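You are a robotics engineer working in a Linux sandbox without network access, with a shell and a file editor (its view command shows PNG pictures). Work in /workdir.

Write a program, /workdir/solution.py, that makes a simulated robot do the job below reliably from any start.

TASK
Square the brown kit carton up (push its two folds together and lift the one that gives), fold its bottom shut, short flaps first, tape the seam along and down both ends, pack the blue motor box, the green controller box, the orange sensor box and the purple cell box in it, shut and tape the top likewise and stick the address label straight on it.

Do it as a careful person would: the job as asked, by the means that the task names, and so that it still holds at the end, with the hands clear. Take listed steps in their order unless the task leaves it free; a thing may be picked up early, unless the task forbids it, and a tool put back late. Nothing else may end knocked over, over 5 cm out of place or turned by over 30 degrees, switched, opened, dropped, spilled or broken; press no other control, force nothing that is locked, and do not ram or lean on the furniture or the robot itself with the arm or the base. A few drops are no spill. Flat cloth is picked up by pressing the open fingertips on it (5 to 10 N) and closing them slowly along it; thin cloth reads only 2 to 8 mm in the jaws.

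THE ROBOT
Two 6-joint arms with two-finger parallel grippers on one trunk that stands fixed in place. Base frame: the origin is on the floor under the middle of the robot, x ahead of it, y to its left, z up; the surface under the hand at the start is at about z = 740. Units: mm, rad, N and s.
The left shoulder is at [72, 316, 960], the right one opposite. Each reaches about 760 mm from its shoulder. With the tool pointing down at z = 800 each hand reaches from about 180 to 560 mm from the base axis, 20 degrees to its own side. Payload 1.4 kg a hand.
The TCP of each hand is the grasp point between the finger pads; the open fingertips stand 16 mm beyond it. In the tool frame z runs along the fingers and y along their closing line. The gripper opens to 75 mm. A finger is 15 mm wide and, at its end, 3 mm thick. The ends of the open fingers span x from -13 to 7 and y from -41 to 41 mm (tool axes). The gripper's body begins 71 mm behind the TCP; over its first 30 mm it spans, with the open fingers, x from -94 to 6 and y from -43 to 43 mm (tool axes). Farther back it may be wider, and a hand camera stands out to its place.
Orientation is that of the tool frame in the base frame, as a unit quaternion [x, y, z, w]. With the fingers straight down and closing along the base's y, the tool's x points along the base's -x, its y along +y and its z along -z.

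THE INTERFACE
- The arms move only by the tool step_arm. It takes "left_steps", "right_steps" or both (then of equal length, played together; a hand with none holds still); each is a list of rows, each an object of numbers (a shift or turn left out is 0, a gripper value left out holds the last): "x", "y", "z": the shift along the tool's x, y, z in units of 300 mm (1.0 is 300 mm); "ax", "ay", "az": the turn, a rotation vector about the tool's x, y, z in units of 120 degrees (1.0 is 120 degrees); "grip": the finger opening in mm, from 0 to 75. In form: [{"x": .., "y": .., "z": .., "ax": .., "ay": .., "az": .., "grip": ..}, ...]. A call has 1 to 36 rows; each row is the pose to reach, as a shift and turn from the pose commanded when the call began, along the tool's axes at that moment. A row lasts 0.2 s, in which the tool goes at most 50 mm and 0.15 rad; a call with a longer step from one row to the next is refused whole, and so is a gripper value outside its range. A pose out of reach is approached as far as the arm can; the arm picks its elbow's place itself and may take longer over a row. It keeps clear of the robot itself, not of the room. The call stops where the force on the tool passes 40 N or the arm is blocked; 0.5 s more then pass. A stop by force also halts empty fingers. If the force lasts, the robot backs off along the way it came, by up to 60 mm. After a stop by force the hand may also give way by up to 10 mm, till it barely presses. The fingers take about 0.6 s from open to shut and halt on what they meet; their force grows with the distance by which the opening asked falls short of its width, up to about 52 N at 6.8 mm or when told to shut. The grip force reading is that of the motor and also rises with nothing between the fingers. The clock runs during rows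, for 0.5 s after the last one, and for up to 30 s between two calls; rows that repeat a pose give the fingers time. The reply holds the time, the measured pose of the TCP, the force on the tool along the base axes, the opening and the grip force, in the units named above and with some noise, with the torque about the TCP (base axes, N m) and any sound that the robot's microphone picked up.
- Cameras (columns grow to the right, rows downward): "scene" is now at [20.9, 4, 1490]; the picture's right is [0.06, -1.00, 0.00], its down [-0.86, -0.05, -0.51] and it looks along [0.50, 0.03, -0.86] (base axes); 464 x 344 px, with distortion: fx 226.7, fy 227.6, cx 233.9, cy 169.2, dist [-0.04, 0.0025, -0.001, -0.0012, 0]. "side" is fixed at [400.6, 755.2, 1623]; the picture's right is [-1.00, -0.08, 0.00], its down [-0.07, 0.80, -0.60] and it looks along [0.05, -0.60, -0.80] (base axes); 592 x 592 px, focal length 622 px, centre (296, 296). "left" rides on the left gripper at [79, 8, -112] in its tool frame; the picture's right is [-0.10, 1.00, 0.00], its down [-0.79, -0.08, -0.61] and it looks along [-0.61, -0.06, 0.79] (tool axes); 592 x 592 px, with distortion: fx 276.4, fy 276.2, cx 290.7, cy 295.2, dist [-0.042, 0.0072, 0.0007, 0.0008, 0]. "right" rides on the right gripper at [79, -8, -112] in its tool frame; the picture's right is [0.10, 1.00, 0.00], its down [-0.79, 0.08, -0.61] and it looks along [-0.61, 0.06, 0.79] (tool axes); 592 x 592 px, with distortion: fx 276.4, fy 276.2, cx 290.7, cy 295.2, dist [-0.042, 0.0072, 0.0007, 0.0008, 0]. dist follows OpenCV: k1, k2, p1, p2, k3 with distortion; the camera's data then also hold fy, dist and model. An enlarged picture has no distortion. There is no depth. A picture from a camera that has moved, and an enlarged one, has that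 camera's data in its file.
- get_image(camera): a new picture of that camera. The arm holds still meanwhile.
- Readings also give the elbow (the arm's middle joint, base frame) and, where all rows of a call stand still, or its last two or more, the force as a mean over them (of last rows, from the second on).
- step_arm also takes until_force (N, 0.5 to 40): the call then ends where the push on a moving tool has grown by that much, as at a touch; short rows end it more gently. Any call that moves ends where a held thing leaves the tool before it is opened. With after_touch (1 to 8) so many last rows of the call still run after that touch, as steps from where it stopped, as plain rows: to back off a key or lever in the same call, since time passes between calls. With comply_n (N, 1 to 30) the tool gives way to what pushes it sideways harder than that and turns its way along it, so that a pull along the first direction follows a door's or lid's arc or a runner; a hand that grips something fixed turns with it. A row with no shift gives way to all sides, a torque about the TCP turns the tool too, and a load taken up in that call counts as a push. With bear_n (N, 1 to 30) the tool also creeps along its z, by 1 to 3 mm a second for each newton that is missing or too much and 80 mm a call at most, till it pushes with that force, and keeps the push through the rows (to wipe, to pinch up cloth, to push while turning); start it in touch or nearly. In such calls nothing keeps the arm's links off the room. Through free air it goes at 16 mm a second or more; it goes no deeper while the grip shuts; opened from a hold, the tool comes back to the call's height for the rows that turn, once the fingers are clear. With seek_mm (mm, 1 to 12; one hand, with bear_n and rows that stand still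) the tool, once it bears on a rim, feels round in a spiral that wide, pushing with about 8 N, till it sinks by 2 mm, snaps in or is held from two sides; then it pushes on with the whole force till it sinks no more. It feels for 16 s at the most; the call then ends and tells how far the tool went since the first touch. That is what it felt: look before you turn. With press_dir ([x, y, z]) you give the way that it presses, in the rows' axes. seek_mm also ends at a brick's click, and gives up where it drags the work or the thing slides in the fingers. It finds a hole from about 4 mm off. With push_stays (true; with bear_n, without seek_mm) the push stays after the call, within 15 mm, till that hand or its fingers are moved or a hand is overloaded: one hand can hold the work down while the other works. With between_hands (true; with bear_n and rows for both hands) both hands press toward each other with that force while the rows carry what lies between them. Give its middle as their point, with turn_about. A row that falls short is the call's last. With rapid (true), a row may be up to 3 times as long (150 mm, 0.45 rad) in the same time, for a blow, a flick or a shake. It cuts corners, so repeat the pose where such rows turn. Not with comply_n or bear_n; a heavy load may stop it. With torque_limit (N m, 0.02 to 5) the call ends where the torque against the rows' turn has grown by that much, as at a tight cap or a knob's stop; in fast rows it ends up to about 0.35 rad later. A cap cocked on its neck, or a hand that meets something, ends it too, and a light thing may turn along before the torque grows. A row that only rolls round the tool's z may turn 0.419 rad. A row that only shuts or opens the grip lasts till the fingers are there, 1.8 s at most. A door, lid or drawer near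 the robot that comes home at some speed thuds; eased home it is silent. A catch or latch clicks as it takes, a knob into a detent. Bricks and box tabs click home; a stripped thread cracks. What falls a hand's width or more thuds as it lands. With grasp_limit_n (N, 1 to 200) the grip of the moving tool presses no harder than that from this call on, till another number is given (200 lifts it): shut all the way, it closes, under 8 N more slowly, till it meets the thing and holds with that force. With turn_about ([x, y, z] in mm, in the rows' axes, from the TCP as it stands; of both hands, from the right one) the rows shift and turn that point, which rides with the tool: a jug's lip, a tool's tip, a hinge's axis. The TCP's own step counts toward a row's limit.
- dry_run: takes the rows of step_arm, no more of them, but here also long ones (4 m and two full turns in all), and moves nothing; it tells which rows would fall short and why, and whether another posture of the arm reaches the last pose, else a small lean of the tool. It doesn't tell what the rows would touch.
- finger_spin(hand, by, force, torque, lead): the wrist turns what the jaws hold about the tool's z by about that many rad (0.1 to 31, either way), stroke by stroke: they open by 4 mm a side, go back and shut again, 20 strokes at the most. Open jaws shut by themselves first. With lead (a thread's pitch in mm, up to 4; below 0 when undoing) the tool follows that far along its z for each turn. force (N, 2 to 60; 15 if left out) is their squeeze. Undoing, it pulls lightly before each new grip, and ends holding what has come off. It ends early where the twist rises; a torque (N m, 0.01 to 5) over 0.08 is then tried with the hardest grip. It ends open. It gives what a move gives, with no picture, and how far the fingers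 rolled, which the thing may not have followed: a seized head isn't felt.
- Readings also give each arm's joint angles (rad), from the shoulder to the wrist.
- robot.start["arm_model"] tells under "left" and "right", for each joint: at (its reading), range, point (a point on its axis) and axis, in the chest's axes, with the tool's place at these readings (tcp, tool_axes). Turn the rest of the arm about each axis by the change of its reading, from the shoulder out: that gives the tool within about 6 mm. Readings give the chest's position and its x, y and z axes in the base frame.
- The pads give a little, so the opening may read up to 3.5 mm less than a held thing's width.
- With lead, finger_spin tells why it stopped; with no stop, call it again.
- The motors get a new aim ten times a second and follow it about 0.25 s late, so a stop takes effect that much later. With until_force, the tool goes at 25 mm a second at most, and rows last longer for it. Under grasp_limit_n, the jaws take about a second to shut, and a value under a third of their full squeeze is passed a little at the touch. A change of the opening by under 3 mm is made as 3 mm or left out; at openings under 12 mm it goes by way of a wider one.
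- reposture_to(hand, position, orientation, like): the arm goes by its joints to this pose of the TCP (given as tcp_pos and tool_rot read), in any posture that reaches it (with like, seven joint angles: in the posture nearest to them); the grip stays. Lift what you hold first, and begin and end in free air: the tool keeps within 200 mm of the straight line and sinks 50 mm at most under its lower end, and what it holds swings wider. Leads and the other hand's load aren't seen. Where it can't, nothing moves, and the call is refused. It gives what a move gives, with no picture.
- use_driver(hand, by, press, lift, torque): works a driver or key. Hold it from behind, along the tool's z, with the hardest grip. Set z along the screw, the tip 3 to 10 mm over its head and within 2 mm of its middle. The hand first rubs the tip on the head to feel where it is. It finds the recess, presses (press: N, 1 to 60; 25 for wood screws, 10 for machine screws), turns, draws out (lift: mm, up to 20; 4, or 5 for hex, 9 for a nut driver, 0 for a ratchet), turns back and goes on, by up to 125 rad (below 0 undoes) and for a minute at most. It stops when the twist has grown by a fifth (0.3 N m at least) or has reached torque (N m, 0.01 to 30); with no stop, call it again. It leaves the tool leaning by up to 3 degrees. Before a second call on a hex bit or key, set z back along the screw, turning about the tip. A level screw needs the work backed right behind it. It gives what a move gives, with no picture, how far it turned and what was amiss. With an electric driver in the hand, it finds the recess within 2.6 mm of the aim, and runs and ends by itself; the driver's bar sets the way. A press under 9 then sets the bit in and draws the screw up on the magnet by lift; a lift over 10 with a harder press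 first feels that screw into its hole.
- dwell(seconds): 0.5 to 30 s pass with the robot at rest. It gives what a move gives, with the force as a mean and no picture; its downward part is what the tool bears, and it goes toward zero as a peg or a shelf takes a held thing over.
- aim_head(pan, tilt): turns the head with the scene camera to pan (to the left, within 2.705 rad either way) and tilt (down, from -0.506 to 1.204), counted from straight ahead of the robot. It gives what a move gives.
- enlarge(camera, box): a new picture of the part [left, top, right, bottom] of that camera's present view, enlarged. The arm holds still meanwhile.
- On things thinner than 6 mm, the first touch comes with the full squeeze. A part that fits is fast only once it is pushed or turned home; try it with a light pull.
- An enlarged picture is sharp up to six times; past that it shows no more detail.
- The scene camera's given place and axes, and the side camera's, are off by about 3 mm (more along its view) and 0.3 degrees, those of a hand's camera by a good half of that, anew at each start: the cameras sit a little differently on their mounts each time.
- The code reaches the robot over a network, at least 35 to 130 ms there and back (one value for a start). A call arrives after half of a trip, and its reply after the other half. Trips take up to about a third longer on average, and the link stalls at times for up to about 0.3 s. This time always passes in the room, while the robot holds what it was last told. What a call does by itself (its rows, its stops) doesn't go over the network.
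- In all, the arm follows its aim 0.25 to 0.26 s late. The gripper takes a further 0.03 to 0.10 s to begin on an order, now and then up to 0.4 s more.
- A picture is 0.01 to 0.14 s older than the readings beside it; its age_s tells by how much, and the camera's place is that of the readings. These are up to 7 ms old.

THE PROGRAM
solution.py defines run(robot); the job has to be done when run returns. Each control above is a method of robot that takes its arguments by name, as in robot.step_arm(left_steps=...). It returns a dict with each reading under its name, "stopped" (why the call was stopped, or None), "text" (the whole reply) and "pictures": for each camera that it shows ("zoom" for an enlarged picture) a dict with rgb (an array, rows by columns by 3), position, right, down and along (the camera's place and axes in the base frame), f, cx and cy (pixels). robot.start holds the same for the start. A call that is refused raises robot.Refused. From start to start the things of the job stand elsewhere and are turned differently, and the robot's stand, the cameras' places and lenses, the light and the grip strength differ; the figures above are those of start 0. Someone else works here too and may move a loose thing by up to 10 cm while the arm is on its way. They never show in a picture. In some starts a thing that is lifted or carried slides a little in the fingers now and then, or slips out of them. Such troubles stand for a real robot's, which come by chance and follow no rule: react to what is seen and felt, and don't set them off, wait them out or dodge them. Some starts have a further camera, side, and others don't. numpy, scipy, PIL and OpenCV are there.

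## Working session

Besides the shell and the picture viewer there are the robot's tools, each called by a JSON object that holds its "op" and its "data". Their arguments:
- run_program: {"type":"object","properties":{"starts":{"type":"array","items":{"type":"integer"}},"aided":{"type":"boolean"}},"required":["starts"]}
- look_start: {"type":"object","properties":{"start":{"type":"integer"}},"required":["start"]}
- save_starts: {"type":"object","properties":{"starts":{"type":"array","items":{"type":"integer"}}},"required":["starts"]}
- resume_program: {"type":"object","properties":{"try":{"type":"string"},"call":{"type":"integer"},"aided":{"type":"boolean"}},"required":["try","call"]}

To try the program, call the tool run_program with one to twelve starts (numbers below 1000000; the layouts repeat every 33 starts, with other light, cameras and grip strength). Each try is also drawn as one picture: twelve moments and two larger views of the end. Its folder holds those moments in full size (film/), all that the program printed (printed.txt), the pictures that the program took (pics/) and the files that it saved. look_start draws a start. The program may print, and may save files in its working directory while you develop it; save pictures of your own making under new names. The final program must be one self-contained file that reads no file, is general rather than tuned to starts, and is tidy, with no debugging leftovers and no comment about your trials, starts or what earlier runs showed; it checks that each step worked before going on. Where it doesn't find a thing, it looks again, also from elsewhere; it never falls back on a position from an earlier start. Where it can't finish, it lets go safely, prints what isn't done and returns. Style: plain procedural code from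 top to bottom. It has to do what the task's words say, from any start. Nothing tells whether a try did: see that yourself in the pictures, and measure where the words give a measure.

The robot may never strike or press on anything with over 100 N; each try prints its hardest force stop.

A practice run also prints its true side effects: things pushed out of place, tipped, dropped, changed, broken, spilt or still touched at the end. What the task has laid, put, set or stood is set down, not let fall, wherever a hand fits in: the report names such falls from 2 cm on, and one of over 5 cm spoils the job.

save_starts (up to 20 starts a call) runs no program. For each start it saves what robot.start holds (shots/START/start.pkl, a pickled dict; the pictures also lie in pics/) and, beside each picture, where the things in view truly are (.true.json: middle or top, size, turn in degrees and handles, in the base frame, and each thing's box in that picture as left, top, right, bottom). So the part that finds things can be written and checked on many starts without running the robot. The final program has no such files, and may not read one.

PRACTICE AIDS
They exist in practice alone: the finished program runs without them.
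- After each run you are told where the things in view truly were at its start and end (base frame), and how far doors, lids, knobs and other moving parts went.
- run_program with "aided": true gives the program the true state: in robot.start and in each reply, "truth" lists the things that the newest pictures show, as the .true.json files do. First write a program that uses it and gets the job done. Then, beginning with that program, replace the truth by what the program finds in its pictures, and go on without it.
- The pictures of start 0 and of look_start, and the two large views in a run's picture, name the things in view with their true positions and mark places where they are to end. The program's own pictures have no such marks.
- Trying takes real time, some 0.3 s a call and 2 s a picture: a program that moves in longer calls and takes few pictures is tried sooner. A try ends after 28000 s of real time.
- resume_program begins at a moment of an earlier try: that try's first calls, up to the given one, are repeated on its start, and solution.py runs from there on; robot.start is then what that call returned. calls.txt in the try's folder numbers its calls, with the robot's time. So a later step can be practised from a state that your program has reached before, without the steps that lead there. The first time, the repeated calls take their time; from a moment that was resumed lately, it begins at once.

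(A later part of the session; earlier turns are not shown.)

```bash
cd /workdir; d=$(ls -d runs/*_start302 | tail -1); grep -v "^lags\|^tips" $d/out.txt | cut -c1-210 | head -30;  d=$(ls -d runs/*_start306 | tail -1); cut -c1-210 $d/out.txt | head -60; ls $d | grep ^s0
```

```text
[60] SEEN lying [445.1 -52.  -92.    5.6] share 0.93 
ease 25.0
[62] stayed [-0.1  0.7 -0.1 -0. ] 0.98 was [ 0.1  0.3  0.1 -0.1] 0.93
[66] touch l tip [455.8 140.9 743.1] off [ 34.2 -41.7  66.9] roff [-13.5  -3.8   2.6] F [ 0.7 -0.9 19.3] w 0.0 m 0.77 
[66] touch r tip [ 440.2 -209.1  753.2] off [ 1.2 -3.8  0.6] roff [-0.3 -0.3 -0.2] F [ 0.9 -0.9  0.2] w 26.0 m 0.83 
start 5.563266566649908 hinge 103.55533505337998 746.2401593472679 stop -118.96967864981704 743.3548246006799
[67] arc[(np.float64(92.0), np.float64(4.888888888888889))] -102.8 r tip [446.2 -57.5 891.2] off [ 4.3 -3.2  7.1] roff [ 0.6 -0.9 -0.5] F [-4.6 -3.   0.2] w 26.2 m 0.62 
[70] over r tip [441.8  26.6 848.5] off [16.1 16.4 55.8] roff [ 7.5 -3.  -0.2] F [ 1.5 -2.7 10.7] w 26.2 m 0.51 
[72] over carton ([442.0, 29.0, 742.0], -93.0, 0) bw=45.0 ltf=1.2 lw=135.0 rw=135.0
[78] SEEN lying [446.4  40.5 -91.6  91.1] share 0.85 
swung
[80] stayed [ 0.1 -0.6 -0.   0. ] 0.82 was [-0.  -0.3 -0.1 -0. ] 0.81
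[84] touch l tip [447.5 131.8 890.3] off [-0.9  1.   1.8] roff [ 0.  -0.   0.2] F [-0.7  0.4  0.1] w 26.0 m 0.54 
[84] touch r tip [446.  -78.7 745. ] off [46.7 50.1 71.8] roff [15.4 -6.8 -1.2] F [-0.4  1.  19.2] w 0.0 m 0.86 
start 88.86955754963196 hinge 100.78600409759679 747.9076164854714 stop -118.36759330035494 743.5599391428436
[85] arc[(np.float64(92.0), np.float64(4.888888888888889))] -16.0 l tip [445.1 113.7 888.4] off [1.6 0.6 3. ] roff [-0.4 -0.4  0.3] F [0.5 0.4 0.9] w 26.0 m 0.57 
[88] over l tip [425.4  42.5 801.9] off [1.9 1.3 4.4] roff [-0.3 -0.3  0.1] F [-0.6  1.1  0.5] w 26.0 m 0.61 
[89] over carton ([434.0, 35.0, 742.0], -86.0, 0) bw=153.8 ltf=1.2 lw=26.2 rw=26.2
[95] SEEN lying [439.1 -21.8 -86.3  43.7] share 0.98 
[97] stayed [-0.1 -0.1 -0.2  0. ] 0.98 was [-0.  -0.2 -0.1 -0. ] 1.00
[101] touch l tip [431.9 150.7 743.4] off [ 38.  -41.1  60.3] roff [-14.   -5.5   1.9] F [ 1.5 -0.4 20. ] w 0.0 m 1.02 
[101] touch r tip [ 448.8 -162.9  843.3] off [ 1.8 -8.4  2.8] roff [-0.8 -0.2 -0.5] F [ 0.5 -2.9  1.1] w 26.2 m 0.64 
start 43.67297059915306 hinge 108.17060082928971 747.2182254559783 stop -118.69686877263736 743.5904447165717
[102] arc[(np.float64(92.0), np.float64(4.888888888888889))] -82.1 r tip [440.6 -48.5 890.6] off [ 3.2 -0.1  5.7] roff [ 1.  -0.8 -0. ] F [-3.6 -2.3  0.6] w 25.3 m 0.53 
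[105] over r tip [427.7  30.5 848.5] off [13.9 10.6 54.8] roff [ 6.6 -2.1 -0.7] F [ 0.3 -6.2 13.2] w 25.3 m 0.48 
[106] over carton ([427.0, 33.0, 742.0], -89.0, 0) bw=45.0 ltf=1.4 lw=135.0 rtf=1.3 rw=135.0
[112] SEEN lying [432.3  51.8 -86.7  91.5] share 0.81 TRUE lying [432.   50.2 -87.4  91.6] rms 0.5 err [ 0.4  1.6  0.7 -0.1]
done ('lying', array([432.3,  51.8, -86.7,  91.5]))
in hand [ -2.  -91.4 -49.4] 0.848899306695416
[412] hanging carton ([400.0, -115.0, 792.0], 161.0, 90) btf=85.7 bw=92.6 fbf=90.0 ftf=90.5 ltf=95.0 rbf=89.7 rtf=91.3 rw=87.4
[415] pivoted r tip [ 327.3 -545.1  812.5] off [11.2 14.2 21.8] roff [ 3.9 -4.5 -0.2] F [-1.   1.4  1.3] w 21.9 m 0.64 
[416] pivoted carton ([400.0, -115.0, 792.0], 161.0, 90) btf=85.7 bw=92.6 fbf=90.0 ftf=90.5 ltf=95.0 rbf=89.7 rtf=91.3 rw=87.4
[418] laid r tip [ 323.  -554.1  782.7] off [13.6 15.2 35.2] roff [ 4.5 -3.9 -1.1] F [0.5 2.3 6.4] w 21.8 m 0.75 
[421] laid carton ([400.0, -115.0, 792.0], 161.0, 90) btf=85.7 bw=92.6 fbf=90.0 ftf=90.5 ltf=95.0 rbf=89.7 rtf=91.3 rw=87.4
[422] SEEN gun [ 347.  -478.8   60. ] ([346.0, -485.0, 769.0], 59.0, 0)
[424] SEEN gun [ 347.9 -479.3   60. ] ([346.0, -485.0, 769.0], 59.0, 0)
[426] at gun r tip [ 336.7 -535.   748.4] off [ 1.4 -1.7  4.1] roff [-0.2 -0.2 -0. ] F [-0.5  1.1  0.7] w 49.8 m 0.83 
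[427] gripped r tip [ 336.2 -534.8  747.9] off [ 0.9 -1.5  3.5] roff [-0.2 -0.2 -0. ] F [ 0.3 -1.7  1.1] w 21.8 m 0.83 
in hand [ 0.5  0.5 -2.3] 0.994979883195573
in hand [ 0.4  1.2 -0.1] 0.9918740677623509
in hand [ 7.6  3.6 -4. ] 0.9897909316540859
in hand [ 7.5  3.7 -2.6] 0.9837659411156687
[435] [-139.5  -49.     3.     0.     0. ] at [-139.5    1.5  -52. ] lean 3 roll -0 trim [0. 0. 0.] F [-5.2 -1.7 -3.4] L [52.1 22.8  5.8] apart 156 []
[436] [-125.5  -49.     3.     6.     0. ] at [-126.9   -0.6  -47. ] lean 3 roll -0 trim [0.  0.  0.3] F [-10.4  -2.1  -4.3] L [51.6 21.2  5.4] apart 145 ['heard: rip']
[437] [-125.5  -18.     3.     6.     0.8] at [-125.4    0.4  -19.9] lean 3 roll -0 trim [0.  0.  0.3] F [-6.5 -1.1 -6.7] L [51.6 21.3  5.5] apart 141 ['heard: rip']
[438] [-99.5  20.   10.    0.8   0. ] at [-84.9   0.5  19.1] lean 7 roll 0 trim [0.  0.1 0.6] F [-4.  -1.9 -2.7] L [51.6 21.9  5.2] apart 91 []
[439] [-99.5  20.   10.    0.8   0. ] at [-94.4  -0.5  20.8] lean 9 roll -0 trim [-0.6 -0.1  0.1] F [-5.8 -3.  -2.1] L [51.7 21.8  5.2] apart 98 []
[440] [-99.5  12.   10.    0.8  -8. ] at [-86.8   3.9  10.6] lean 8 roll 1 trim [-0.9 -0.1  0. ] F [-2.4 -0.8  5.8] L [51.6 21.8  5.2] apart 92 ['heard: rip']
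[441] [-99.5  12.   10.    0.8  -8. ] at [-87.3   3.4  10.5] lean 8 roll 1 trim [-1.3 -0.5  0. ] F [-3.8 -0.4  5.7] L [51.5 21.8  5.2] apart 92 []
[442] [-99.5  12.   10.    0.8  -8. ] at [-88.7   3.4   9.9] lean 8 roll 0 trim [-1.6 -0.8  0. ] F [0.8 0.9 3.9] L [51.6 21.8  5.1] apart 94 []
[443] [-30.   12.   10.    0.8  -8. ] at [-50.5   1.7  10.7] lean 13 roll 0 trim [-2.  -1.1  0. ] F [-2.7 -0.4  3.5] L [51.6 21.8  5.1] apart 47 ['heard: rip']
[444] [-30.   12.   10.    0.8  -8. ] at [-44.8   0.4  10.6] lean 12 roll -0 trim [-1.1 -1.6  0. ] F [-0.  -0.5  0.9] L [51.6 21.8  5.1] apart 42 []
[445] [-30.   12.   10.    0.8  -8. ] at [-37.8   0.2  10.7] lean 11 roll -0 trim [-0.6 -2.   0. ] F [-1.6  0.4  2.8] L [51.6 21.8  5.1] apart 38 ['heard: rip']
[446] mid carton ([400.0, -115.0, 792.0], 161.0, 90) btf=89.7 bw=92.6 fbf=90.0 ftf=90.5 ltf=95.0 rbf=89.7 rtf=91.3 rw=87.4
in hand [ 8.   1.7 -4.5] 0.9861599338161838
[449] [-30.   12.   10.    0.8  -8. ] at [-26.2  -2.8  10.3] lean 9 roll -0 trim [-0.3 -2.1  0. ] F [-1.3  1.2  2.6] L [-10.5 -46.9   5.3] apart 14 []
[450] [88.5 12.  30.   0.8 -7. ] at [93.9 -3.  11.7] lean 29 roll -0 trim [-0.3 -2.1  0. ] F [-2.4  1.4  4.7] L [-10.7 -47.7   5.7] apart 40 ['heard: rip, rip, rip']
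[451] [139.5 -22.   47.    0.   -0.5] at [147.1 -16.3 -11.2] lean 46 roll -3 trim [-0.6 -1.9  0. ] F [ 0.1  0.1 -0.5] L [ -9.9 -47.    5.5] apart 98 []
[452] [139.5 -22.   47.    0.   -0.5] at [141.8  -9.2 -16.6] lean 47 roll -2 trim [-0.8 -1.3 -0.5] F [ 1.1 -1.4 -5.6] L [ -9.9 -47.    5.6] apart 96 []
[453] [139.5 -22.   47.    0.   -0.5] at [139.8  -2.9 -20.6] lean 47 roll -1 trim [-0.2 -0.  -0. ] F [-0.3 -1.2 -3.1] L [ -9.9 -47.    5.6] apart 98 []
[454] [125.5 -22.   47.   -6.    0. ] at [118.8   3.  -16.6] lean 48 roll 0 trim [0.  0.6 0.4] F [ 7.9 -1.3 -3.3] L [  3.  -39.2   5.2] apart 80 ['heard: rip']
[455] [125.5 -49.   47.   -6.   -0.8] at [118.9   5.2 -48.3] lean 48 roll 1 trim [0.  0.6 0.4] F [ 7.2  2.3 -3.4] L [  3.1 -39.2   4.9] apart 83 ['heard: rip']
[456] down carton ([400.0, -115.0, 792.0], 161.0, 90) bbf=90.0 btf=89.8 bw=92.6 ftf=90.4 ltf=94.5 rbf=89.7 rtf=91.0 rw=87.4
[457] [125.5 -49.   41.   -5.    0. ] at [119.2   6.7 -50.8] lean 43 roll 2 trim [ 0.  0. -0.] F [ 6.3  1.1 -2.5] L [  3.3 -39.2   4.9] apart 75 ['heard: snap']
[458] [165.5  45.   28.    0.    0. ] at [165.3  -3.3  49. ] lean 28 roll -1 trim [0. 0. 0.] F [ 1.6 -1.4 -5.4] L [ -0.7 -42.2   5.2] apart 93 []
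[459] off carton ([400.0, -115.0, 792.0], 161.0, 90) bbf=90.0 btf=89.8 bw=92.6 ftf=90.4 ltf=94.5 rbf=89.7 rtf=90.9 rw=87.4
in hand [ 8.1  3.9 -2.4] 0.985627886667556
[466] laid r tip [ 334.2 -540.   748.7] off [ 4.7  0.9 10.2] roff [ 0.6 -1.1 -0.2] F [-1.2  2.6  0.3] w 21.8 m 0.83 
[471] SEEN upright [431.4 -42.1 -19.2  87.2] share 0.92 
True {('left', -1): 90, ('right', -1): 90, ('front', -1): 90, ('back', -1): 90, ('left', 1): 90, ('right', 1): 90, ('front', 1): 90, ('back', 1): 90}
[474] SEEN label [ 483.6 -512.4    8. ] ([476.0, -513.0, 815.0], -82.0, 0)
gun to [ 655.6 -410.     0. ] 17.798643459332382
[476] SEEN gun [ 353.4 -477.8   60. ] ([348.0, -486.0, 769.0], 60.0, 0)
[479] at gun r tip [ 341.3 -530.2  749.5] off [-1.8 -1.4 -1.7] roff [-0.3  0.2  0. ] F [-0.9  1.   0. ] w 49.8 m 0.21 
[480] gripped r tip [ 341.8 -530.5  750.8] off [-1.3 -1.8 -0.4] roff [-0.3  0.2  0. ] F [-0.9  1.5  0.7] w 21.8 m 0.21 
[483] laid r tip [ 461.3 -376.4  749.8] off [ 2.8 -0.5  2.7] roff [-0.4 -0.6  0.3] F [ 0.3  0.  -2.2] w 21.8 m 1.11 
[486] SEEN gun [ 512.1 -362.     0. ] ([505.0, -361.0, 769.0], 0.0, 0)
== mark step7 call 486 t 786.1
pinch (15, 25) 25.0
slide till [431.4 -42.1 -19.2  87.2] [420.  -40.   32.   87.2] 20.850893551099233
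tips upright [431.4 -42.1 -19.2  87.2] [420.  -40.   32.   87.2] {'left': (np.float64(25.0), (0, 0, -40)), 'right': (np.float64(25.0), (0, 0, -40))}
[488] stayed [-0.2 -0.1 -0.3 -0.1] 0.95 was [ 0.2 -0.3 -0.2 -0. ] 0.91
[490] slid l tip [381.1  29.9 818.9] off [-11.9  29.1 -31. ] roff [6.2 5.7 2.5] F [1.3 3.8 0.2] w 0.0 m 0.71 
[490] slid r tip [ 460.2 -110.7  819.1] off [ 17.  -28.7  -8.6] roff [-5.6 -3.  -3.2] F [-0.4 -5.5  1.4] w 0.0 m 0.58 
[491] slid carton ([447.0, -112.0, 792.0], -157.0, 90) bbf=90.0 btf=89.8 bw=92.6 fbf=90.0 ftf=90.4 lbf=89.7 ltf=94.5 rbf=89.7 rtf=90.8
lags {'left': array([-3.3, -2.2,  0. ]), 'right': array([2.2, 3.5, 0. ])}
lags {'left': array([-3.3, -2.2,  0. ]), 'right': array([2.2, 3.5, 0. ])}
lags {'left': array([-3.3, -2.2,  0. ]), 'right': array([2.2, 3.5, 0. ])}
s0412_hanging.png
s0416_pivoted.png
s0421_laid.png
s0446_mid.png
s0456_down.png
s0459_off.png
s0491_slid.png
s0519_laid.png
```

```bash
cd /workdir; ls runs/103_start306/film | tail -5; python3 - <<'E'
from PIL import Image
import numpy as np,glob
d='runs/103_start306/'
fs=[d+f for f in ('s0412_hanging.png','s0416_pivoted.png','s0421_laid.png','s0459_off.png','s0519_laid.png')]+[sorted(glob.glob(d+'pics/*_zoom.png'))[-1]]
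ims=[np.array(Image.open(f).convert('RGB').resize((560,500))) for f in fs]
Image.fromarray(np.vstack([np.hstack(ims[:3]),np.hstack(ims[3:])])).save('v/a.png')
E
tail -22 runs/103_start306/out.txt | cut -c1-200; cat src/label.py
```

```text
07_387s.png
08_478s.png
09_670s.png
10_756s.png
11_864s.png
pinch (15, 25) 25.0
slide till [431.4 -42.1 -19.2  87.2] [420.  -40.   32.   87.2] 20.850893551099233
tips upright [431.4 -42.1 -19.2  87.2] [420.  -40.   32.   87.2] {'left': (np.float64(25.0), (0, 0, -40)), 'right': (np.float64(25.0), (0, 0, -40))}
[488] stayed [-0.2 -0.1 -0.3 -0.1] 0.95 was [ 0.2 -0.3 -0.2 -0. ] 0.91
[490] slid l tip [381.1  29.9 818.9] off [-11.9  29.1 -31. ] roff [6.2 5.7 2.5] F [1.3 3.8 0.2] w 0.0 m 0.71 
[490] slid r tip [ 460.2 -110.7  819.1] off [ 17.  -28.7  -8.6] roff [-5.6 -3.  -3.2] F [-0.4 -5.5  1.4] w 0.0 m 0.58 
[491] slid carton ([447.0, -112.0, 792.0], -157.0, 90) bbf=90.0 btf=89.8 bw=92.6 fbf=90.0 ftf=90.4 lbf=89.7 ltf=94.5 rbf=89.7 rtf=90.8
lags {'left': array([-3.3, -2.2,  0. ]), 'right': array([2.2, 3.5, 0. ])}
lags {'left': array([-3.3, -2.2,  0. ]), 'right': array([2.2, 3.5, 0. ])}
lags {'left': array([-3.3, -2.2,  0. ]), 'right': array([2.2, 3.5, 0. ])}
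[496] SEEN upright [421.1 -42.9  23.2  86.8] share 1.00 
== mark faced call 496 t 800.6
label before [-0.7 -0.1 -0. ]
[504] pinched r tip [ 445.3 -524.1  827. ] off [ 1.2  0.9 12.8] roff [ 0.2 -3.6  1.2] F [-1.2  0.8  2.7] w 0.3 m 0.40 
[509] stayed [ 0.5 -0.6  0.3 -0.1] 0.98 was [ 0.7 -0.6  0.1 -0.1] 1.00
[513] label seen [-5.5 -5.2 -4.5] 0.8248163013324246
[514] laid r tip [397.9 -93.5 855.7] off [2.  2.  5.1] roff [ 0.2 -1.  -0.1] F [-1.2  0.1  2.9] w 0.3 m 0.30 
[519] laid carton ([447.0, -112.0, 792.0], -157.0, 90) btf=89.8 bw=92.6 fbf=90.0 ftf=90.4 lbf=89.7 ltf=94.5 lw=87.4 rtf=90.6 rw=87.4
[529] SEEN upright [421.8 -43.4  23.4  86.6] share 0.96 
[530] label seen [-9.   1.8 -1.9] 0.966333148825568
== mark step8 call 530 t 863.5
The carton is packed, taped and labelled.


# ---------------------------------------------------------------- the label

PINCH, FREE = -42.0, 98.0


def label_hold(slant, pitch):
    """The tool's pose in the label's frame, with one finger over and one under its near end."""
    return tip_pose(vec(PINCH, -0.4 * slant, 0), rot(Y, pitch) @ rot(Z, slant) @ tool_axes(X, Y))


def pinch_ease(how):
    ways = [S["places"]["label"] @ pose(d) @ label_hold(*how) for d in ((0, 0, 0), (-30, 0, 0), (-40, 0, 90))]
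    return min(ease_of({"right": ways}, 30, ["label"]), 12 + room("right", ways[:1], 30))


def label_place(x):
    """Where the label belongs: on the top's right half, along the seam."""
    o, u, w = mouth("upright", x)
    return pose(o - 33 * w + CARD / 2 * Z, rot(Z, x[2]))


def laying(x, slant, angle, up=0.0):
    """The tool's pose while the label slopes down at an angle from the fingers to the place of its far end."""
    return label_place(x) @ pose(rot(Y, angle) @ vec(-FREE, 0, 0) + (FREE, 0, up)) @ label_hold(slant, 30)


def on_label(hand, x, along, up, push=0.0):
    """A hand's fingertips on the label's middle line; the right ones lie across it."""
    P = label_place(x)
    R = leaning(-P[:3, 1], 0, 30) if hand == "right" else from_side("left", heading(-62)[0], 30, 0)
    return pressing(hand, tip_pose(at(P, (along, 0, up)), R, EDGE), -push * Z, EDGE)


def laying_ease(x, slant):
    right = [laying(x, slant, 45, 35), laying(x, slant, 4), shifted(laying(x, slant, 4, 40), -70 * heading(x[2])[0]), on_label("right", x, 52, 40)]
    pressed = {"left": [on_label("left", x, 25, 0, 7)], "right": [on_label("right", x, along, 0, 8) for along in (-52, 52)]}
    return ease_of({"right": right, "left": [on_label("left", x, 25, 50)]}, 10, pressed=pressed)


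def label_seen(T):
    """The label's pose near a pose as the head's camera shows it, and the share of it that is white."""
    pic = picture("scene", at(T, CORNERS * (110, 100, 20)))
    _, strength, light = colours(pic)
    free = ~pic["hidden"] | (light > np.percentile(light, 90))
    white = np.clip((0.07 - strength) / 0.03, -1, 1) * np.clip(light / np.percentile(light, 97) * 3 - 1, 0, 1) - 0.4
    seen, paper = match(pic, [T], [(CORNERS * LABEL, white * free)])
    note('label',(pic,T)); print(f"[{DEV['n']}] label seen",table_numbers(inv(T)@seen),share_of(white, paper)+0.4)
    return seen, share_of(white, paper) + 0.4


def take_label(how):
    """Pinches the label's near end and peels it off the feeder; tells whether the feeder is empty then."""
    L = S["places"]["label"]

    def hold(back, up=0.0):
        return L @ pose([-back, 0, up]) @ label_hold(*how)

    travel({**PARK, "right": hold(40, 40)}, grips={"right": 30})
    seen = see_label(picture("scene", at(L, CORNERS * (150, 150, 40))), round_about(L, 170)); print('label before', seen is not None and table_numbers(inv(L)@seen))
    if seen is None or gap(seen, L)[0] > 10:
        if gap(find("label", round_about(L, 250)), L)[0] > 10:
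            return False
        travel({"right": hold(40, 40)})
    move({"right": hold(30)}, speed=100)
    settle({"right": hold(30)}, 1.0)
    move({"right": shifted(S["aim"]["right"], 30 * L[:3, 0])}, speed=80)
    settle({"right": hold(0)})
    move({}, grips={"right": 0}, grasp_limit_n=20); show('pinched', ['right'])
    move({"right": hold(20, 10)}, speed=50)
    move({"right": hold(40, 90)}, speed=70)
    travel({"right": laying(S["carton"][1], how[0], 45, 35)}, hold=1)
    pic = picture("scene", at(L, CORNERS * (150, 150, 40))); note('feeder',pic)
    return see_label(pic, round_about(L, 170)) is None


def lay_label(slant):
    """Sets the label's far end down, lowers the rest after it, lets go of it and presses it on all along."""
    if not carton_stayed(5):
        slide = S["carton"][1] - vec(0, 0, 180 * round((S["carton"][1][2] - 35) / 180), 0)
        carton_is("upright", slide)
        travel({"right": laying(slide, slant, 45, 35)})
    x = S["carton"][1]
    move({"right": laying(x, slant, 45, 8)}, speed=70)
    settle({"right": laying(x, slant, 45, 8)}); label_seen(label_place(x) @ pose([11, 0, 47], rot(Y, 43)))
    lag = S["aim"]["right"][:3, 3] - laying(x, slant, 45, 8)[:3, 3]
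    move({"right": [shifted(laying(x, slant, angle), lag) for angle in (43, 35, 25, 15, 8, 4)]}, speed=60); show('laid',['right'])
    travel({"left": on_label("left", x, 25, 50)}, grips={"left": 0})
    move({"left": [on_label("left", x, 25, 8), on_label("left", x, 25, 0, 6)]}, speed=70)
    move({}, grips={"right": 8})
    T, u = S["aim"]["right"], heading(x[2])[0]
    move({"right": [shifted(T, -32 * u), shifted(T, 40 * Z - 70 * u)]}, speed=50); film('laid',label_place(x)[:3,3],300)
    back_off(["left"])
    travel({"left": PARK["left"], "right": on_label("right", x, 52, 40)}, grips={"right": 40})
    move({"right": [on_label("right", x, along, *dab) for along in np.linspace(52, -52, 9) for dab in ((12, 0), (0, 0), (0, 8), (0, 8), (0, 0), (12, 0))]}, speed=120)
    back_off(["right"])


def stick_label():
    holds = [(slant, pitch) for pitch in (25, 33, 41, 49) for slant in (15, 30, 0)]
    places = [(a, b, yaw) for yaw in (32, 42, 52, 62) for a in (420, 400, 440) for b in (20, -10, 50, -40, -70)]
    for attempt in range(5):
        if attempt:
            find("label", round_about(S["places"]["label"], 250))
        score, how = easiest(holds, pinch_ease, 6); print('pinch',how,score)
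        if score < -30:
            raise Trouble("the label is out of reach")
        slide_till(lambda x: laying_ease(x, how[0]), places); mark('faced')
        if not take_label(how):
            continue
        lay_label(how[0])
        find_carton()
        P = label_place(S["carton"][1])
        seen, share = label_seen(P)
        if share > 0.5 and (gap(seen, P)[0] > 25 or gap(seen, P)[1] > 0.15):
            raise Trouble("the label doesn't lie straight on the top")
        if share > 0.5:
            return
    raise Trouble("I can't get the label onto the carton")
```

View /workdir/v/a.png

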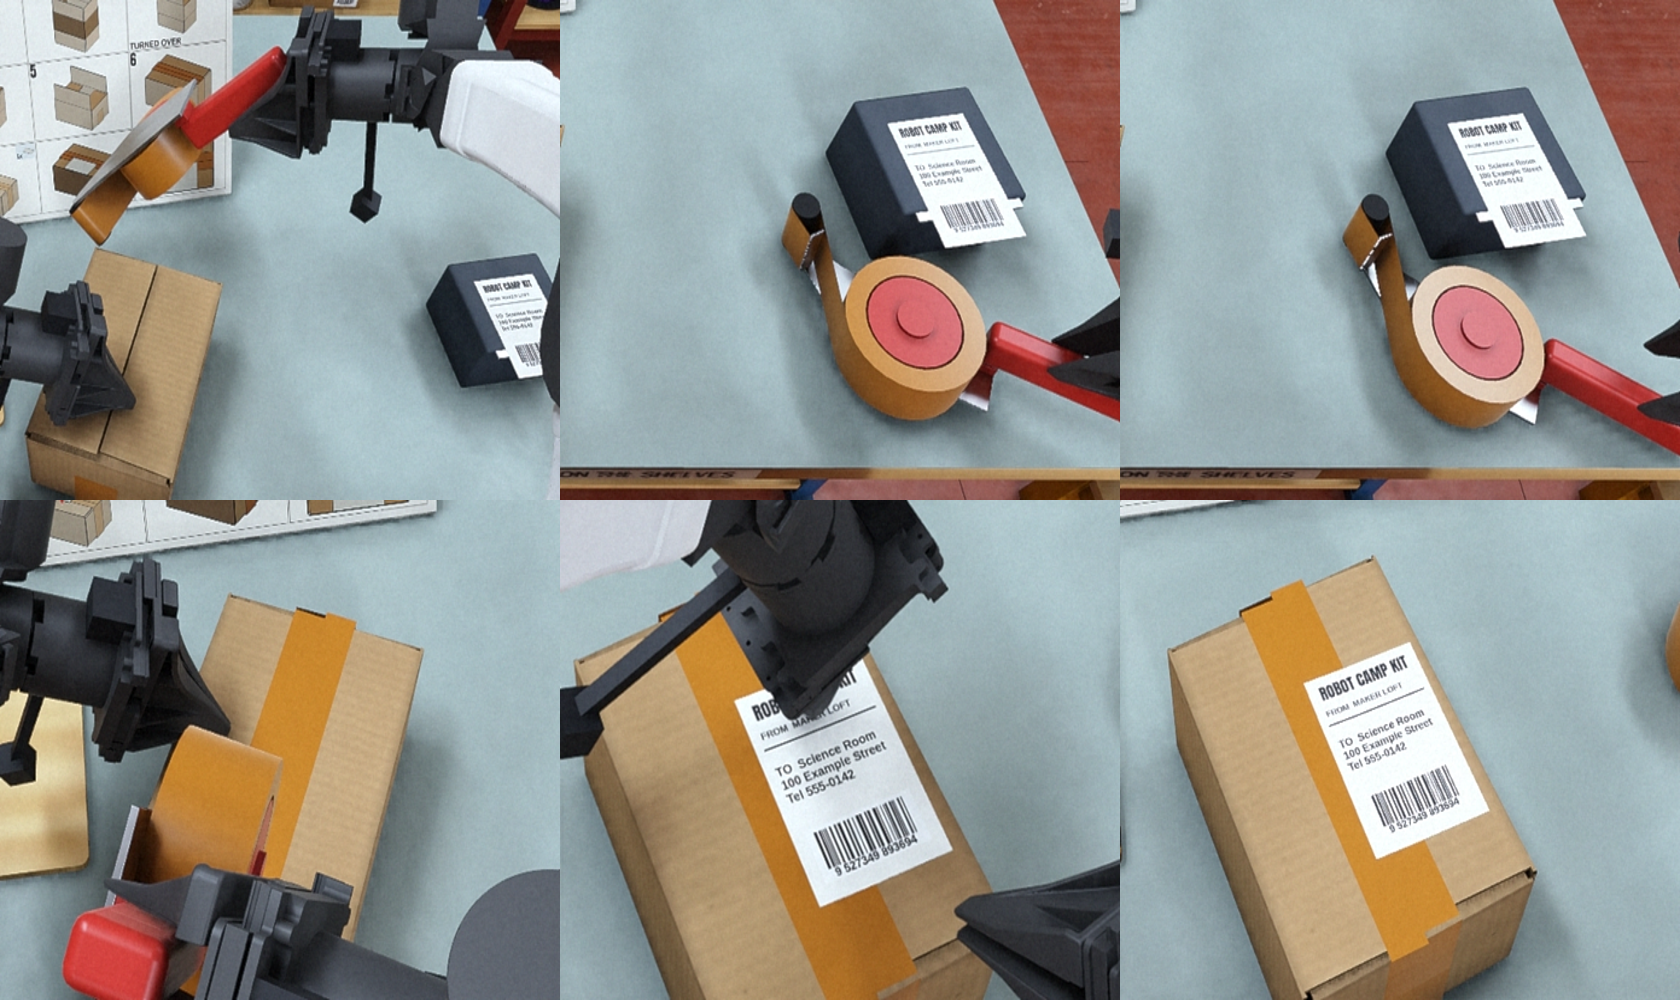

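```bash
cd /workdir; cat src/see.py src/cal.py; sed -n '1,/^def find_carton/p' src/carton.py
```

```text
# ---------------------------------------------------------------- cameras

TABLE_COLOUR = vec(168, 185, 182)


def camera_pose(pic):
    R = np.column_stack([pic["right"], pic["down"], pic["along"]])
    return pose(pic["position"], Rotation.from_matrix(R).as_matrix())


def picture(camera, points=None):
    """A new picture with its camera's true pose under "C"; with points, an enlargement round them."""
    if points is None:
        pic = dict(call("get_image", camera=camera)["pictures"][camera])
    else:
        whole = S["lens"][camera]
        C = where(camera) @ S["mount"][camera] if camera in HANDS else whole["C"]
        px = project(whole, C, points)
        h, w = whole["rgb"].shape[:2]
        middle, half = (px.min(0) + px.max(0)) / 2, min(0.5, max(1 / 12, (np.ptp(px, axis=0) / (w, h)).max() / 2)) * vec(w, h)
        middle = np.clip(middle, half, (w, h) - half)
        box = [int(round(v)) for v in (*(middle - half), *(middle + half))]
        pic = dict(call("enlarge", camera=camera, box=box)["pictures"]["zoom"])
    pic["rgb"] = np.float32(pic["rgb"] * S["gain"][camera])
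    if camera in HANDS:
        pic["q"] = under_load(camera, joints_for(camera, camera_pose(pic) @ inv(S["given mount"][camera]))[0])
        pic["C"] = true_pose(camera, pic["q"]) @ S["mount"][camera]
    else:
        pic["C"] = camera_pose(pic) @ S["mount"][camera]
        pic["hidden"] = behind_arms(pic)
    if points is None:
        S["lens"][camera] = pic
    return pic


def behind_arms(pic):
    """The pixels of a picture that the arms, and what they hold, may cover."""
    mask = np.zeros(pic["rgb"].shape[:2], np.uint8)
    balls = np.vstack([arm_balls(h, where(h), width(h)) for h in HANDS])
    depth = (balls[:, :3] - pic["C"][:3, 3]) @ pic["C"][:3, 2]
    for p, r in zip(project(pic, pic["C"], balls[:, :3]), pic["f"] * (balls[:, 3] + 16) / np.maximum(depth, 100)):
        cv2.circle(mask, (int(p[0]), int(p[1])), int(r), 1, -1)
    return mask > 0


def project(pic, C, points):
    """Pixels of base-frame points in a picture taken from camera pose C."""
    p = (np.asarray(points, float) - C[:3, 3]) @ C[:3, :3]
    depth = np.maximum(p[..., 2], 1.0)
    a, b = np.clip(p[..., 0] / depth, -2, 2), np.clip(p[..., 1] / depth, -2, 2)
    k1, k2, p1, p2, k3 = pic.get("dist", np.zeros(5))
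    r = a * a + b * b
    a, b = a * k + 2 * p1 * a * b + p2 * (r + 2 * a * a), b * k + p1 * (r + 2 * b * b) + 2 * p2 * a * b
    return np.stack([pic["cx"] - 0.5 + pic["f"] * a, pic["cy"] - 0.5 + pic.get("fy", pic["f"]) * b], -1)


def rays(pic, C, pixels):
    K = np.array([[pic["f"], 0, pic["cx"] - 0.5], [0, pic.get("fy", pic["f"]), pic["cy"] - 0.5], [0, 0, 1]])
    p = cv2.undistortPoints(np.asarray(pixels, float).reshape(-1, 1, 2), K, np.asarray(pic.get("dist", np.zeros(5)), float))[:, 0]
    return np.column_stack([p, np.ones(len(p))]) @ C[:3, :3].T


def on_plane(pic, C, pixels, height):
    d = rays(pic, C, pixels)
    return C[:3, 3] + d * ((height - C[2, 3]) / np.minimum(d[:, 2], -1e-3))[:, None]


def plan_view(pic, image, height, area, step=2.0):
    """An image of a picture laid out on a level plane: rows go along x, columns along y."""
    x, y = np.meshgrid(np.arange(area[0], area[1], step), np.arange(area[2], area[3], step), indexing="ij")
    px = project(pic, pic["C"], np.stack([x, y, np.full_like(x, height)], -1)).astype(np.float32)
    return cv2.remap(np.asarray(image, np.float32), px[..., 0], px[..., 1], cv2.INTER_LINEAR)


def balance(camera, pics):
    """Takes a camera's colour cast out of these and all later pictures, by the bare table: the greenest large thing in view."""
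    rgb = np.vstack([cv2.blur(plan_view(p, p["rgb"], TABLE, (330, 600, -450, 450), 4.0), (3, 3)).reshape(-1, 3) for p in pics])
    rgb = rgb[rgb[:, 1] > 0.5 * np.percentile(rgb[:, 1], 90)]
    tint = rgb / rgb[:, 1:2]
    bare = tint[:, 0] <= np.percentile(tint[:, 0], 30)
    for _ in range(3):
        off = np.abs(tint - np.median(tint[bare], 0)).max(1)
        bare = off <= max(0.03, off.min())
    gain = TABLE_COLOUR / np.median(rgb[bare], 0)
    S["gain"][camera] = S["gain"][camera] * gain
    for pic in pics:
        pic["rgb"] = np.float32(pic["rgb"] * gain)


def find_shape(pic, likeness, height, shape, size, yaws, area, step=2.0, rim=8.0):
    """The best place and turn for a level shape that is alike inside and unlike round it, and its score.
    shape(x, y) tells how far outside a point lies; size is how far the shape reaches from its origin."""
    view = plan_view(pic, likeness, height, area, step)
    n = int((size + 2 * rim) / step)
    x, y = np.meshgrid(np.arange(-n, n + 1) * step, np.arange(-n, n + 1) * step, indexing="ij")
    best = None, -1.0
    for yaw in yaws:
        c, s = math.cos(math.radians(yaw)), math.sin(math.radians(yaw))
        out = shape(c * x + s * y, c * y - s * x)
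        inside, ring = np.clip(0.5 - out / step, 0, 1), np.clip(0.5 - (out - rim) / step, 0, 1)
        ring = ring - inside
        score = cv2.filter2D(view, -1, inside / inside.sum() - 0.5 * ring / ring.sum(), borderType=cv2.BORDER_CONSTANT)
        i, j = np.unravel_index(score.argmax(), score.shape)
        if score[i, j] > best[1]:
            best = pose([area[0] + i * step, area[2] + j * step, height], rot(Z, yaw)), float(score[i, j])
    return best


def oblong(half):
    return lambda x, y: np.maximum(np.abs(x) - half[0], np.abs(y) - half[1])


# ---------------------------------------------------------------- fitting models to pictures

CORNERS = np.array([[a, b, c] for a in (-1, 1) for b in (-1, 1) for c in (-1, 1)], float)


def brownness(pic):
    if "brown" not in pic:
        rgb = cv2.GaussianBlur(np.asarray(pic["rgb"], np.float32), (0, 0), 0.7)
        pic["light"] = rgb.sum(2)
        pic["brown"] = (rgb[..., 1] - rgb[..., 2]) / (pic["light"] + 40)
    return pic["brown"]


def sample(image, pixels):
    p = np.asarray(pixels, np.float32)
    return cv2.remap(image, p[..., 0], p[..., 1], cv2.INTER_LINEAR, borderMode=cv2.BORDER_REPLICATE)


def outline(pic, C, blocks, spacing=6.0):
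    """Points on the outline of some blocks (pose, half size): block, place in it, pixel, outward normal."""
    h, w = pic["rgb"].shape[:2]
    mask = np.zeros((2 * h, 2 * w), np.uint8)
    which, local, ahead, middle = [], [], [], []
    for k, (T, half) in enumerate(blocks):
        corners = CORNERS * half
        if ((at(T, corners) - C[:3, 3]) @ C[:3, 2]).min() < 30:
            continue
        px = project(pic, C, at(T, corners))
        hull = cv2.convexHull(px.astype(np.float32), returnPoints=False)[:, 0]
        rim = []
        for a, b in zip(hull, np.roll(hull, -1)):
            n = int(min(200, np.linalg.norm(px[a] - px[b]) / spacing))
            rim.append(corners[a] + np.linspace(0, 1, 6)[:, None] * (corners[b] - corners[a]))
            if n:
                p = corners[a] + ((np.arange(n) + 0.5) / n)[:, None] * (corners[b] - corners[a])
                which += [k] * n
                local.append(p)
                ahead.append(at(T, p + unit(corners[b] - corners[a])))
                middle += [px.mean(0)] * n
        cv2.fillPoly(mask, [np.int32((project(pic, C, at(T, np.vstack(rim))) * 2 + 0.5) * 8)], 1, shift=3)
    if not which:
        return np.zeros(0, int), np.zeros((0, 3)), np.zeros((0, 2)), np.zeros((0, 2))
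    cv2.drawContours(mask, cv2.findContours(mask, cv2.RETR_EXTERNAL, cv2.CHAIN_APPROX_SIMPLE)[0], -1, 1, -1)
    which, local = np.array(which), np.vstack(local)
    px = project(pic, C, place(blocks, which, local))
    along = project(pic, C, np.vstack(ahead)) - px
    normal = along[:, ::-1] * (1, -1) / (np.linalg.norm(along, axis=1, keepdims=True) + 1e-9)
    normal *= np.sign(((px - np.array(middle)) * normal).sum(1, keepdims=True))
    keep = (px > 3).all(1) & (px < (w - 4, h - 4)).all(1)
    for d in (1.2, 4, 8):
        probe = np.clip(np.int32((px + d * normal) * 2 + 1), 0, (2 * w - 1, 2 * h - 1))
        keep &= mask[probe[:, 1], probe[:, 0]] == 0
        if "hidden" in pic:
            keep &= ~pic["hidden"][probe[:, 1] // 2, probe[:, 0] // 2]
    return which[keep], local[keep], px[keep], normal[keep]


def place(blocks, which, local):
    T = np.array([b[0] for b in blocks])[which]
    return np.einsum("nij,nj->ni", T[:, :3, :3], local) + T[:, :3, 3]


def brown_edges(pic, px, normal, reach):
    """How far along each normal the brown card ends, and whether that edge was seen."""
    steps = np.arange(-reach - 5, reach + 5.01, 0.5)
    line = px[:, None] + steps[None, :, None] * normal[:, None]
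    brown, light = sample(brownness(pic), line), sample(pic["light"], line)
    drop = brown[:, 7:-13] - brown[:, 13:-7]
    drop = np.where((light[:, 20:] > 0.5 * light[:, :-20]) & (brown[:, :-20] - brown[:, 20:] > 0.04), drop, 0)
    s = steps[10:-10]
    best = (drop * np.exp(-0.5 * (s / reach) ** 2)).argmax(1)
    near = np.abs(s[None] - s[best][:, None]) <= 1.5
    weight = np.where(near, np.maximum(drop - 0.6 * drop[np.arange(len(px)), best][:, None], 0), 0) + 1e-9 * near
    return (weight * s).sum(1) / weight.sum(1), drop[np.arange(len(px)), best] > 0.025


def fit(pics, build, x, sigma, reaches, guess=None, near=1.5):
    """Fits numbers x, each good to about sigma, so that the blocks that build(x) gives with the camera poses
    lie on the edges in the pictures. Gives x, and for each picture how many outline points agree of how many."""
    start, x, sigma = np.array(x, float), np.array(x if guess is None else guess, float), np.array(sigma, float)
    for reach in reaches:
        cameras, blocks = build(x)
        found = []
        for pic, C in zip(pics, cameras):
            which, local, px, normal = outline(pic, C, blocks)
            shift, seen = brown_edges(pic, px, normal, reach) if len(px) else (np.zeros(0), np.zeros(0, bool))
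            found.append((which[seen], local[seen], (px + shift[:, None] * normal)[seen], normal[seen], len(px)))

        def misses(x):
            cameras, blocks = build(x)
            return np.concatenate([((project(pic, C, place(blocks, f[0], f[1])) - f[2]) * f[3]).sum(1)
                                   for pic, C, f in zip(pics, cameras, found)])

        r = misses(x)
        J = np.column_stack([(misses(x + d) - r) / 0.01 for d in np.diag(sigma) * 0.01])
        step = np.zeros(len(x))
        for scale in (reach / 2, reach / 3, reach / 4, reach / 5):
            weight = 0.3 / max(1.0, reach / 6) ** 2 / (1 + ((r + J @ step) / max(scale, 0.6)) ** 2)
            step = -np.linalg.solve(J.T @ (J * weight[:, None]) + np.eye(len(x)), J.T @ (weight * r) + (x - start) / sigma)
        x = x + step * sigma
    parts = np.split(np.abs(misses(x)), np.cumsum([len(f[0]) for f in found])[:-1])
    return x, [(int((p < near).sum()), f[4]) for p, f in zip(parts, found)]


# ---------------------------------------------------------------- the carton

CARD, LONG, SHORT, HIGH_WALL = 3.5, 220.0, 150.0, 101.0
WALLS = ("front", "right", "back", "left")


def panels(T, angle, flaps=None):
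    """The carton's twelve panels. T lies under the middle of its front wall, x along it, z into the carton;
    angle is that between the walls; flaps holds the angle by which each (wall, end) is folded in."""
    hinge = T @ pose([-LONG / 2, 0, CARD])
    blocks = {}
    for wall, length, turn in zip(WALLS, (LONG, SHORT) * 2, (angle, 180 - angle) * 2):
        middle = hinge @ pose([length / 2, 0, -CARD / 2])
        blocks[wall] = middle, vec(length / 2, HIGH_WALL / 2, CARD / 2)
        inset, reach = (0.0, 77.0) if length == LONG else (CARD, 69.0)
        for end in (-1, 1):
            crease = middle @ pose([0, end * (HIGH_WALL / 2 - inset), 0], rot(X, end * (flaps or {}).get((wall, end), 0.0)))
            blocks[wall, end] = crease @ pose([0, end * (inset + reach / 2), 0]), vec(length / 2 - 3, reach / 2, CARD / 2)
        hinge = hinge @ pose([length, 0, 0], rot(Y, -turn))
    return blocks


# ---------------------------------------------------------------- learning where the hands truly are

PARK = {h: pose([190, 500 * SIDE[h], 985], tool_axes(-Z, -X)) for h in HANDS}


def on_table(x):
    return pose([x[0], x[1], TABLE], rot(Z, x[2]))


def table_numbers(T):
    return vec(T[0, 3], T[1, 3], math.degrees(math.atan2(T[1, 0], T[0, 0])))


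def find_flat_carton():
    """The pose of the flat carton, and the picture that shows it."""
    for pan, tilt in ((0.0, 1.04), (0.2, 0.95), (-0.2, 1.15)):
        call("aim_head", pan=pan, tilt=tilt)
        pic = picture("scene")
        balance("scene", [pic])
        brown = np.clip((brownness(pic) - 0.03) / 0.035, 0, 1)
        T, score = find_shape(pic, brown, TABLE + 9, oblong((185, 125)), 224, range(-135, -44, 3), (150, 800, -450, 450), 4.0, 12.0)
        if score < 0.6:
            continue
        pic = picture("scene", at(T, CORNERS * (215, 160, 0)))
        x, agree = fit([pic], lambda x: ([pic["C"]], list(panels(on_table(x), 2).values())),
                       table_numbers(T @ pose([-75, 0, 0])), (15, 15, 4), (14, 8, 5, 3))
        if agree[0][0] > 0.3 * agree[0][1]:
            return on_table(x), pic
    raise Trouble("I can't find the flat carton")


def viewpoints(hand, target, count):
    """Poses in widely different postures from which the hand's camera sees a point."""
    s, choices = SIDE[hand], []
    for x, y, z, roll in itertools.product((220, 300, 380, 460), (150, 230, 310), (960, 1030), range(0, 360, 20)):
        eye = vec(x, s * y, z)
        R = tool_axes(target - eye, rot(Z, roll) @ X) @ rot(Y, 25)
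        T = pose(eye - R @ vec(79, 0, -112), R)
        q, margin = motor_joints(hand, T)
        body = at(T, [[0, 41, 16], [0, -41, 16], [100, 0, -112], [-94, 0, -90], WRIST])
        clear = body[:, 2].min() > 845 and (s * body[:, 1]).min() > 35 and 185 < body[:, 0].min() and body[:, 0].max() < 570
        if margin > 0.15 and q[1] > 0.1 and q[2] < 2.3 and clear and np.linalg.norm(target - eye) < 450:
            choices.append((q * (1, 1, 1, 1, 1.5, 0.6), T))
    if len(choices) < count:
        raise Trouble("the carton is out of the hands' sight")
    chosen = [min(choices, key=lambda c: c[0][5])]
    while len(chosen) < count:
        chosen.append(max(choices, key=lambda c: min(np.linalg.norm(c[0] - d[0]) for d in chosen)))
    return [T for _, T in sorted(chosen, key=lambda c: c[0][5])]


def fingertip_pixel(light, guess):
    u, v = np.int32(np.round(guess))
    big = cv2.resize(light[v - 16:v + 24, u - 16:u + 16], None, fx=4, fy=4, interpolation=cv2.INTER_CUBIC)
    dark, bright = np.percentile(big[-24:], 15), np.median(big[:40])
    parts = cv2.connectedComponents(np.uint8(big < (dark + bright) / 2))[1]
    rows, columns = np.nonzero(parts == np.bincount(parts[-1], parts[-1] > 0).argmax())
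    if bright < 1.5 * dark + 20 or rows.min() < 4:
        return guess
    return vec(u - 16.4 + columns[rows < rows.min() + 6].mean() / 4, v - 16.5 + rows.min() / 4)


def camera_mount(hand, pics):
    """Where the camera sits on the hand, from where it sees the open fingertips."""
    M, tips = S["given mount"][hand], np.array([[6.2, -39.15, 16], [6.2, 39.15, 16]])
    light = np.sort([np.asarray(p["rgb"], np.float32).sum(2) for p in pics], 0)[-2]
    guess = project(pics[0], M, tips)
    seen = np.array([fingertip_pixel(light, g) for g in guess])
    J = np.column_stack([(project(pics[0], shifted(M, d), tips) - guess).ravel() for d in np.eye(3)])
    return shifted(M, np.linalg.solve(J.T @ J + np.eye(3) * 0.05, J.T @ (seen - guess).ravel()))


def solve_errors(carton, scene, pics):
    """Fits the arms' errors, the head camera's error and the carton's place to the pictures of the carton."""
    mounts = {h: camera_mount(h, pics[h]) for h in HANDS}
    arm = [1.0, 1.5, 1.5, 3.5, 2.5, 3.5, 10, 10, 7, 0.4, 0.4, 0.05] + [0.7] * 3 + [0.17] * 3

    def mount(hand, x):
        return pose(TIP) @ nudge(x[12:18]) @ pose(-TIP) @ mounts[hand]

    def cameras(hand, x):
        return [true_pose(hand, p["q"], x[:12]) @ mount(hand, x) for p in pics[hand]]

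    flat = list(panels(carton, 2).values())
    first = [fit(pics[h], lambda x: (cameras(h, x), flat), np.zeros(18), arm, (40, 30, 20, 12, 8))[0] for h in HANDS]
    x, agree = fit([scene] + pics["left"] + pics["right"],
                   lambda x: ([scene["C"] @ nudge(x[3:9])] + cameras("left", x[9:27]) + cameras("right", x[27:]),
                              list(panels(on_table(x), 2).values())),
                   np.r_[table_numbers(carton), np.zeros(42)], [8, 8, 2, 3, 3, 6, 0.3, 0.3, 0.3] + arm * 2, (6, 4, 3, 3),
                   np.r_[table_numbers(carton), np.zeros(6), first[0], first[1]])
    good = np.array([a > 0.3 * n for a, n in agree[1:]])
    if min(part.mean() for part in np.split(good, 2)) < 0.7:
        return None
    S["mount"]["scene"] = S["mount"]["scene"] @ nudge(x[3:9])
    S["lens"]["scene"]["C"] = camera_pose(S["lens"]["scene"]) @ S["mount"]["scene"]
    for h, part in zip(HANDS, (x[9:27], x[27:])):
        S["error"][h], S["mount"][h] = part[:12], mount(h, part)
        S["aim"][h] = true_pose(h, joints_for(h, S["sent"][h])[0])
    return on_table(x)


def calibrate():
    """Looks at the flat carton with every camera; gives the carton's pose."""
    start = S["robot"].start["pictures"]
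    S["given mount"] = {h: inv(read_pose(h)) @ camera_pose(start[h]) for h in HANDS}
    S["mount"] = dict(S["given mount"], scene=np.eye(4))
    S["lens"] = {h: start[h] for h in HANDS}
    S["gain"] = {camera: np.ones(3) for camera in S["mount"]}
    for _ in range(3):
        travel(PARK, grips={h: 75 for h in HANDS})
        carton, scene = find_flat_carton()
        views = {h: viewpoints(h, at(carton, [75, 0, 0]), 5) for h in HANDS}
        pics = {h: [] for h in HANDS}
        for k in range(5):
            travel({h: views[h][k] for h in HANDS}, hold=2)
            for h in HANDS:
                pics[h].append(picture(h))
        for h in HANDS:
            balance(h, pics[h])
        note("calibration", (carton, scene, pics))
        carton = solve_errors(carton, scene, pics)
        if carton is not None:
            return carton
    raise Trouble("the hands' cameras don't agree on where the carton is")


# ---------------------------------------------------------------- finding the squared carton

STANCES = {"lying": rot(X, 0), "bottom up": rot(X, -90), "bottom away": rot(X, 180), "upright": rot(X, 90), "on end": rot(Y, -90) @ rot(X, -90)}
SHORT_FLAPS, LONG_FLAPS = ("left", "right"), ("front", "back")
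BOTTOM, TOP = -1, 1
HALF = vec(LONG / 2 + CARD, SHORT / 2 + CARD)


def carton_pose(stance, x):
    """The pose of the carton's middle from its x, y, turn and the angle between its walls."""
    lying = CARD + SHORT / 2 * math.sin(math.radians(x[3]))
    height = {"bottom up": HIGH_WALL / 2 + 77, "upright": (HIGH_WALL + CARD) / 2, "on end": HALF[0]}.get(stance, lying)
    return pose([x[0], x[1], TABLE + height], rot(Z, x[2]) @ STANCES[stance])


def mouth(stance, x):
    """The middle of the carton's upper opening, the way along its seam (to the right or ahead) and the way across it."""
    return carton_pose(stance, x)[:3, 3] + HIGH_WALL / 2 * Z, *heading(x[2])


def heading(yaw):
    u = rot(Z, yaw) @ X
    return u, np.cross(Z, u)


def tube(stance, x, flaps=None):
    a = math.radians(x[3])
    foot = pose([-SHORT / 2 * math.cos(a), 0, -CARD - SHORT / 2 * math.sin(a)])
    return panels(carton_pose(stance, x) @ foot, x[3], S["flaps"] if flaps is None else flaps)


def carton_is(stance, x):
    S["carton"] = stance, np.array(x, float)
    S["things"]["carton"] = list(tube(stance, x).values())


def carton_room(stance, x, flaps=None):
    """How near the carton would be to the other things, and to slipping off the table."""
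    spots = np.array([[a, b, 0] for a in np.linspace(-1, 1, 5) for b in (-1, 1)])
    points = np.vstack([at(T, spots * half) for T, half in tube(stance, x, flaps).values()])
    free = distance(np.pad(points, ((0, 0), (0, 1))), blocks_but(("table", "carton")))
    return min(free, x[0] - S["edge"] - 45 - 45 * abs(math.sin(math.radians(x[2]))))


def silhouette(pic, blocks, scale):
    mask = np.zeros([n // scale for n in pic["rgb"].shape[:2]], np.uint8)
    for px in project(pic, pic["C"], np.array([at(T, CORNERS * half) for T, half in blocks]).reshape(-1, 8, 3)):
        cv2.fillConvexPoly(mask, cv2.convexHull(np.int32(((px + 0.5) / scale - 0.5) * 8)), 1, shift=3)
    return mask > 0


def climb(score, x, steps, rounds=4):
    """Climbs to the best score near x with ever finer steps."""
    x, best = np.array(x, float), score(x)
    for size in 0.5 ** np.arange(rounds):
        for _ in range(12):
            before = best
            for d in np.diag(steps)[np.flatnonzero(steps)] * size:
                for trial in (x + d, x - d):
                    value = score(trial)
                    if value > best:
                        x, best = trial, value
                        break
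            if best == before:
                break
    return x, best


def match_carton(pic, stance, flaps, x, widely):
    """The carton's numbers that fit a picture's brown best, and the share of its outline that is seen there."""
    h, w = pic["rgb"].shape[:2]
    floor = pose([S["edge"] - 145, 0, TABLE]), vec(150, 700, 0)
    wood = silhouette(pic, [floor] + [(T, half + (15, 15, 0)) for T, half in S["things"]["board"] + S["things"]["easel"]], 1)
    brown = np.clip((brownness(pic) - 0.05) / 0.015, -1, np.where(wood, 0.15, 1)) * ~pic["hidden"]
    brown = cv2.resize(brown, (w // 2, h // 2), interpolation=cv2.INTER_AREA)

    def blocks(x):
        return list(tube(stance, x, flaps).values())

    def score(x):
        return brown[silhouette(pic, blocks(x), 2)].sum() if 1 < x[3] < 136 else -1e9

    starts = [np.array(x, float)]
    if widely:
        starts += [x + vec(a, b, c, 0) for a in (-70, 70) for b in (-70, 70) for c in (-40, 0, 40)]
    if widely and not flaps:
        starts += [vec(*s[:3], angle) for s in starts[:1] + starts[2::3] for angle in (4, 40)]
    x = max((climb(score, s, (16, 16, 8, 0 if flaps else 12), 3) for s in starts), key=lambda c: c[1])[0]
    x, [(good, count)] = fit([pic], lambda x: ([pic["C"]], blocks(x)), x, (10, 10, 5, 1 if flaps else 8), (8, 5, 3, 3), near=2.3)
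    return x, good / max(1, count)


def carton_picture(span):
    pic = picture("scene", vec(*S["carton"][1][:2], TABLE + 110) + CORNERS * (span - 40, span, 110))
    note("carton", (pic, *S["carton"], dict(S["flaps"])))
    return pic


def find_carton(stances=(), folds=()):
```

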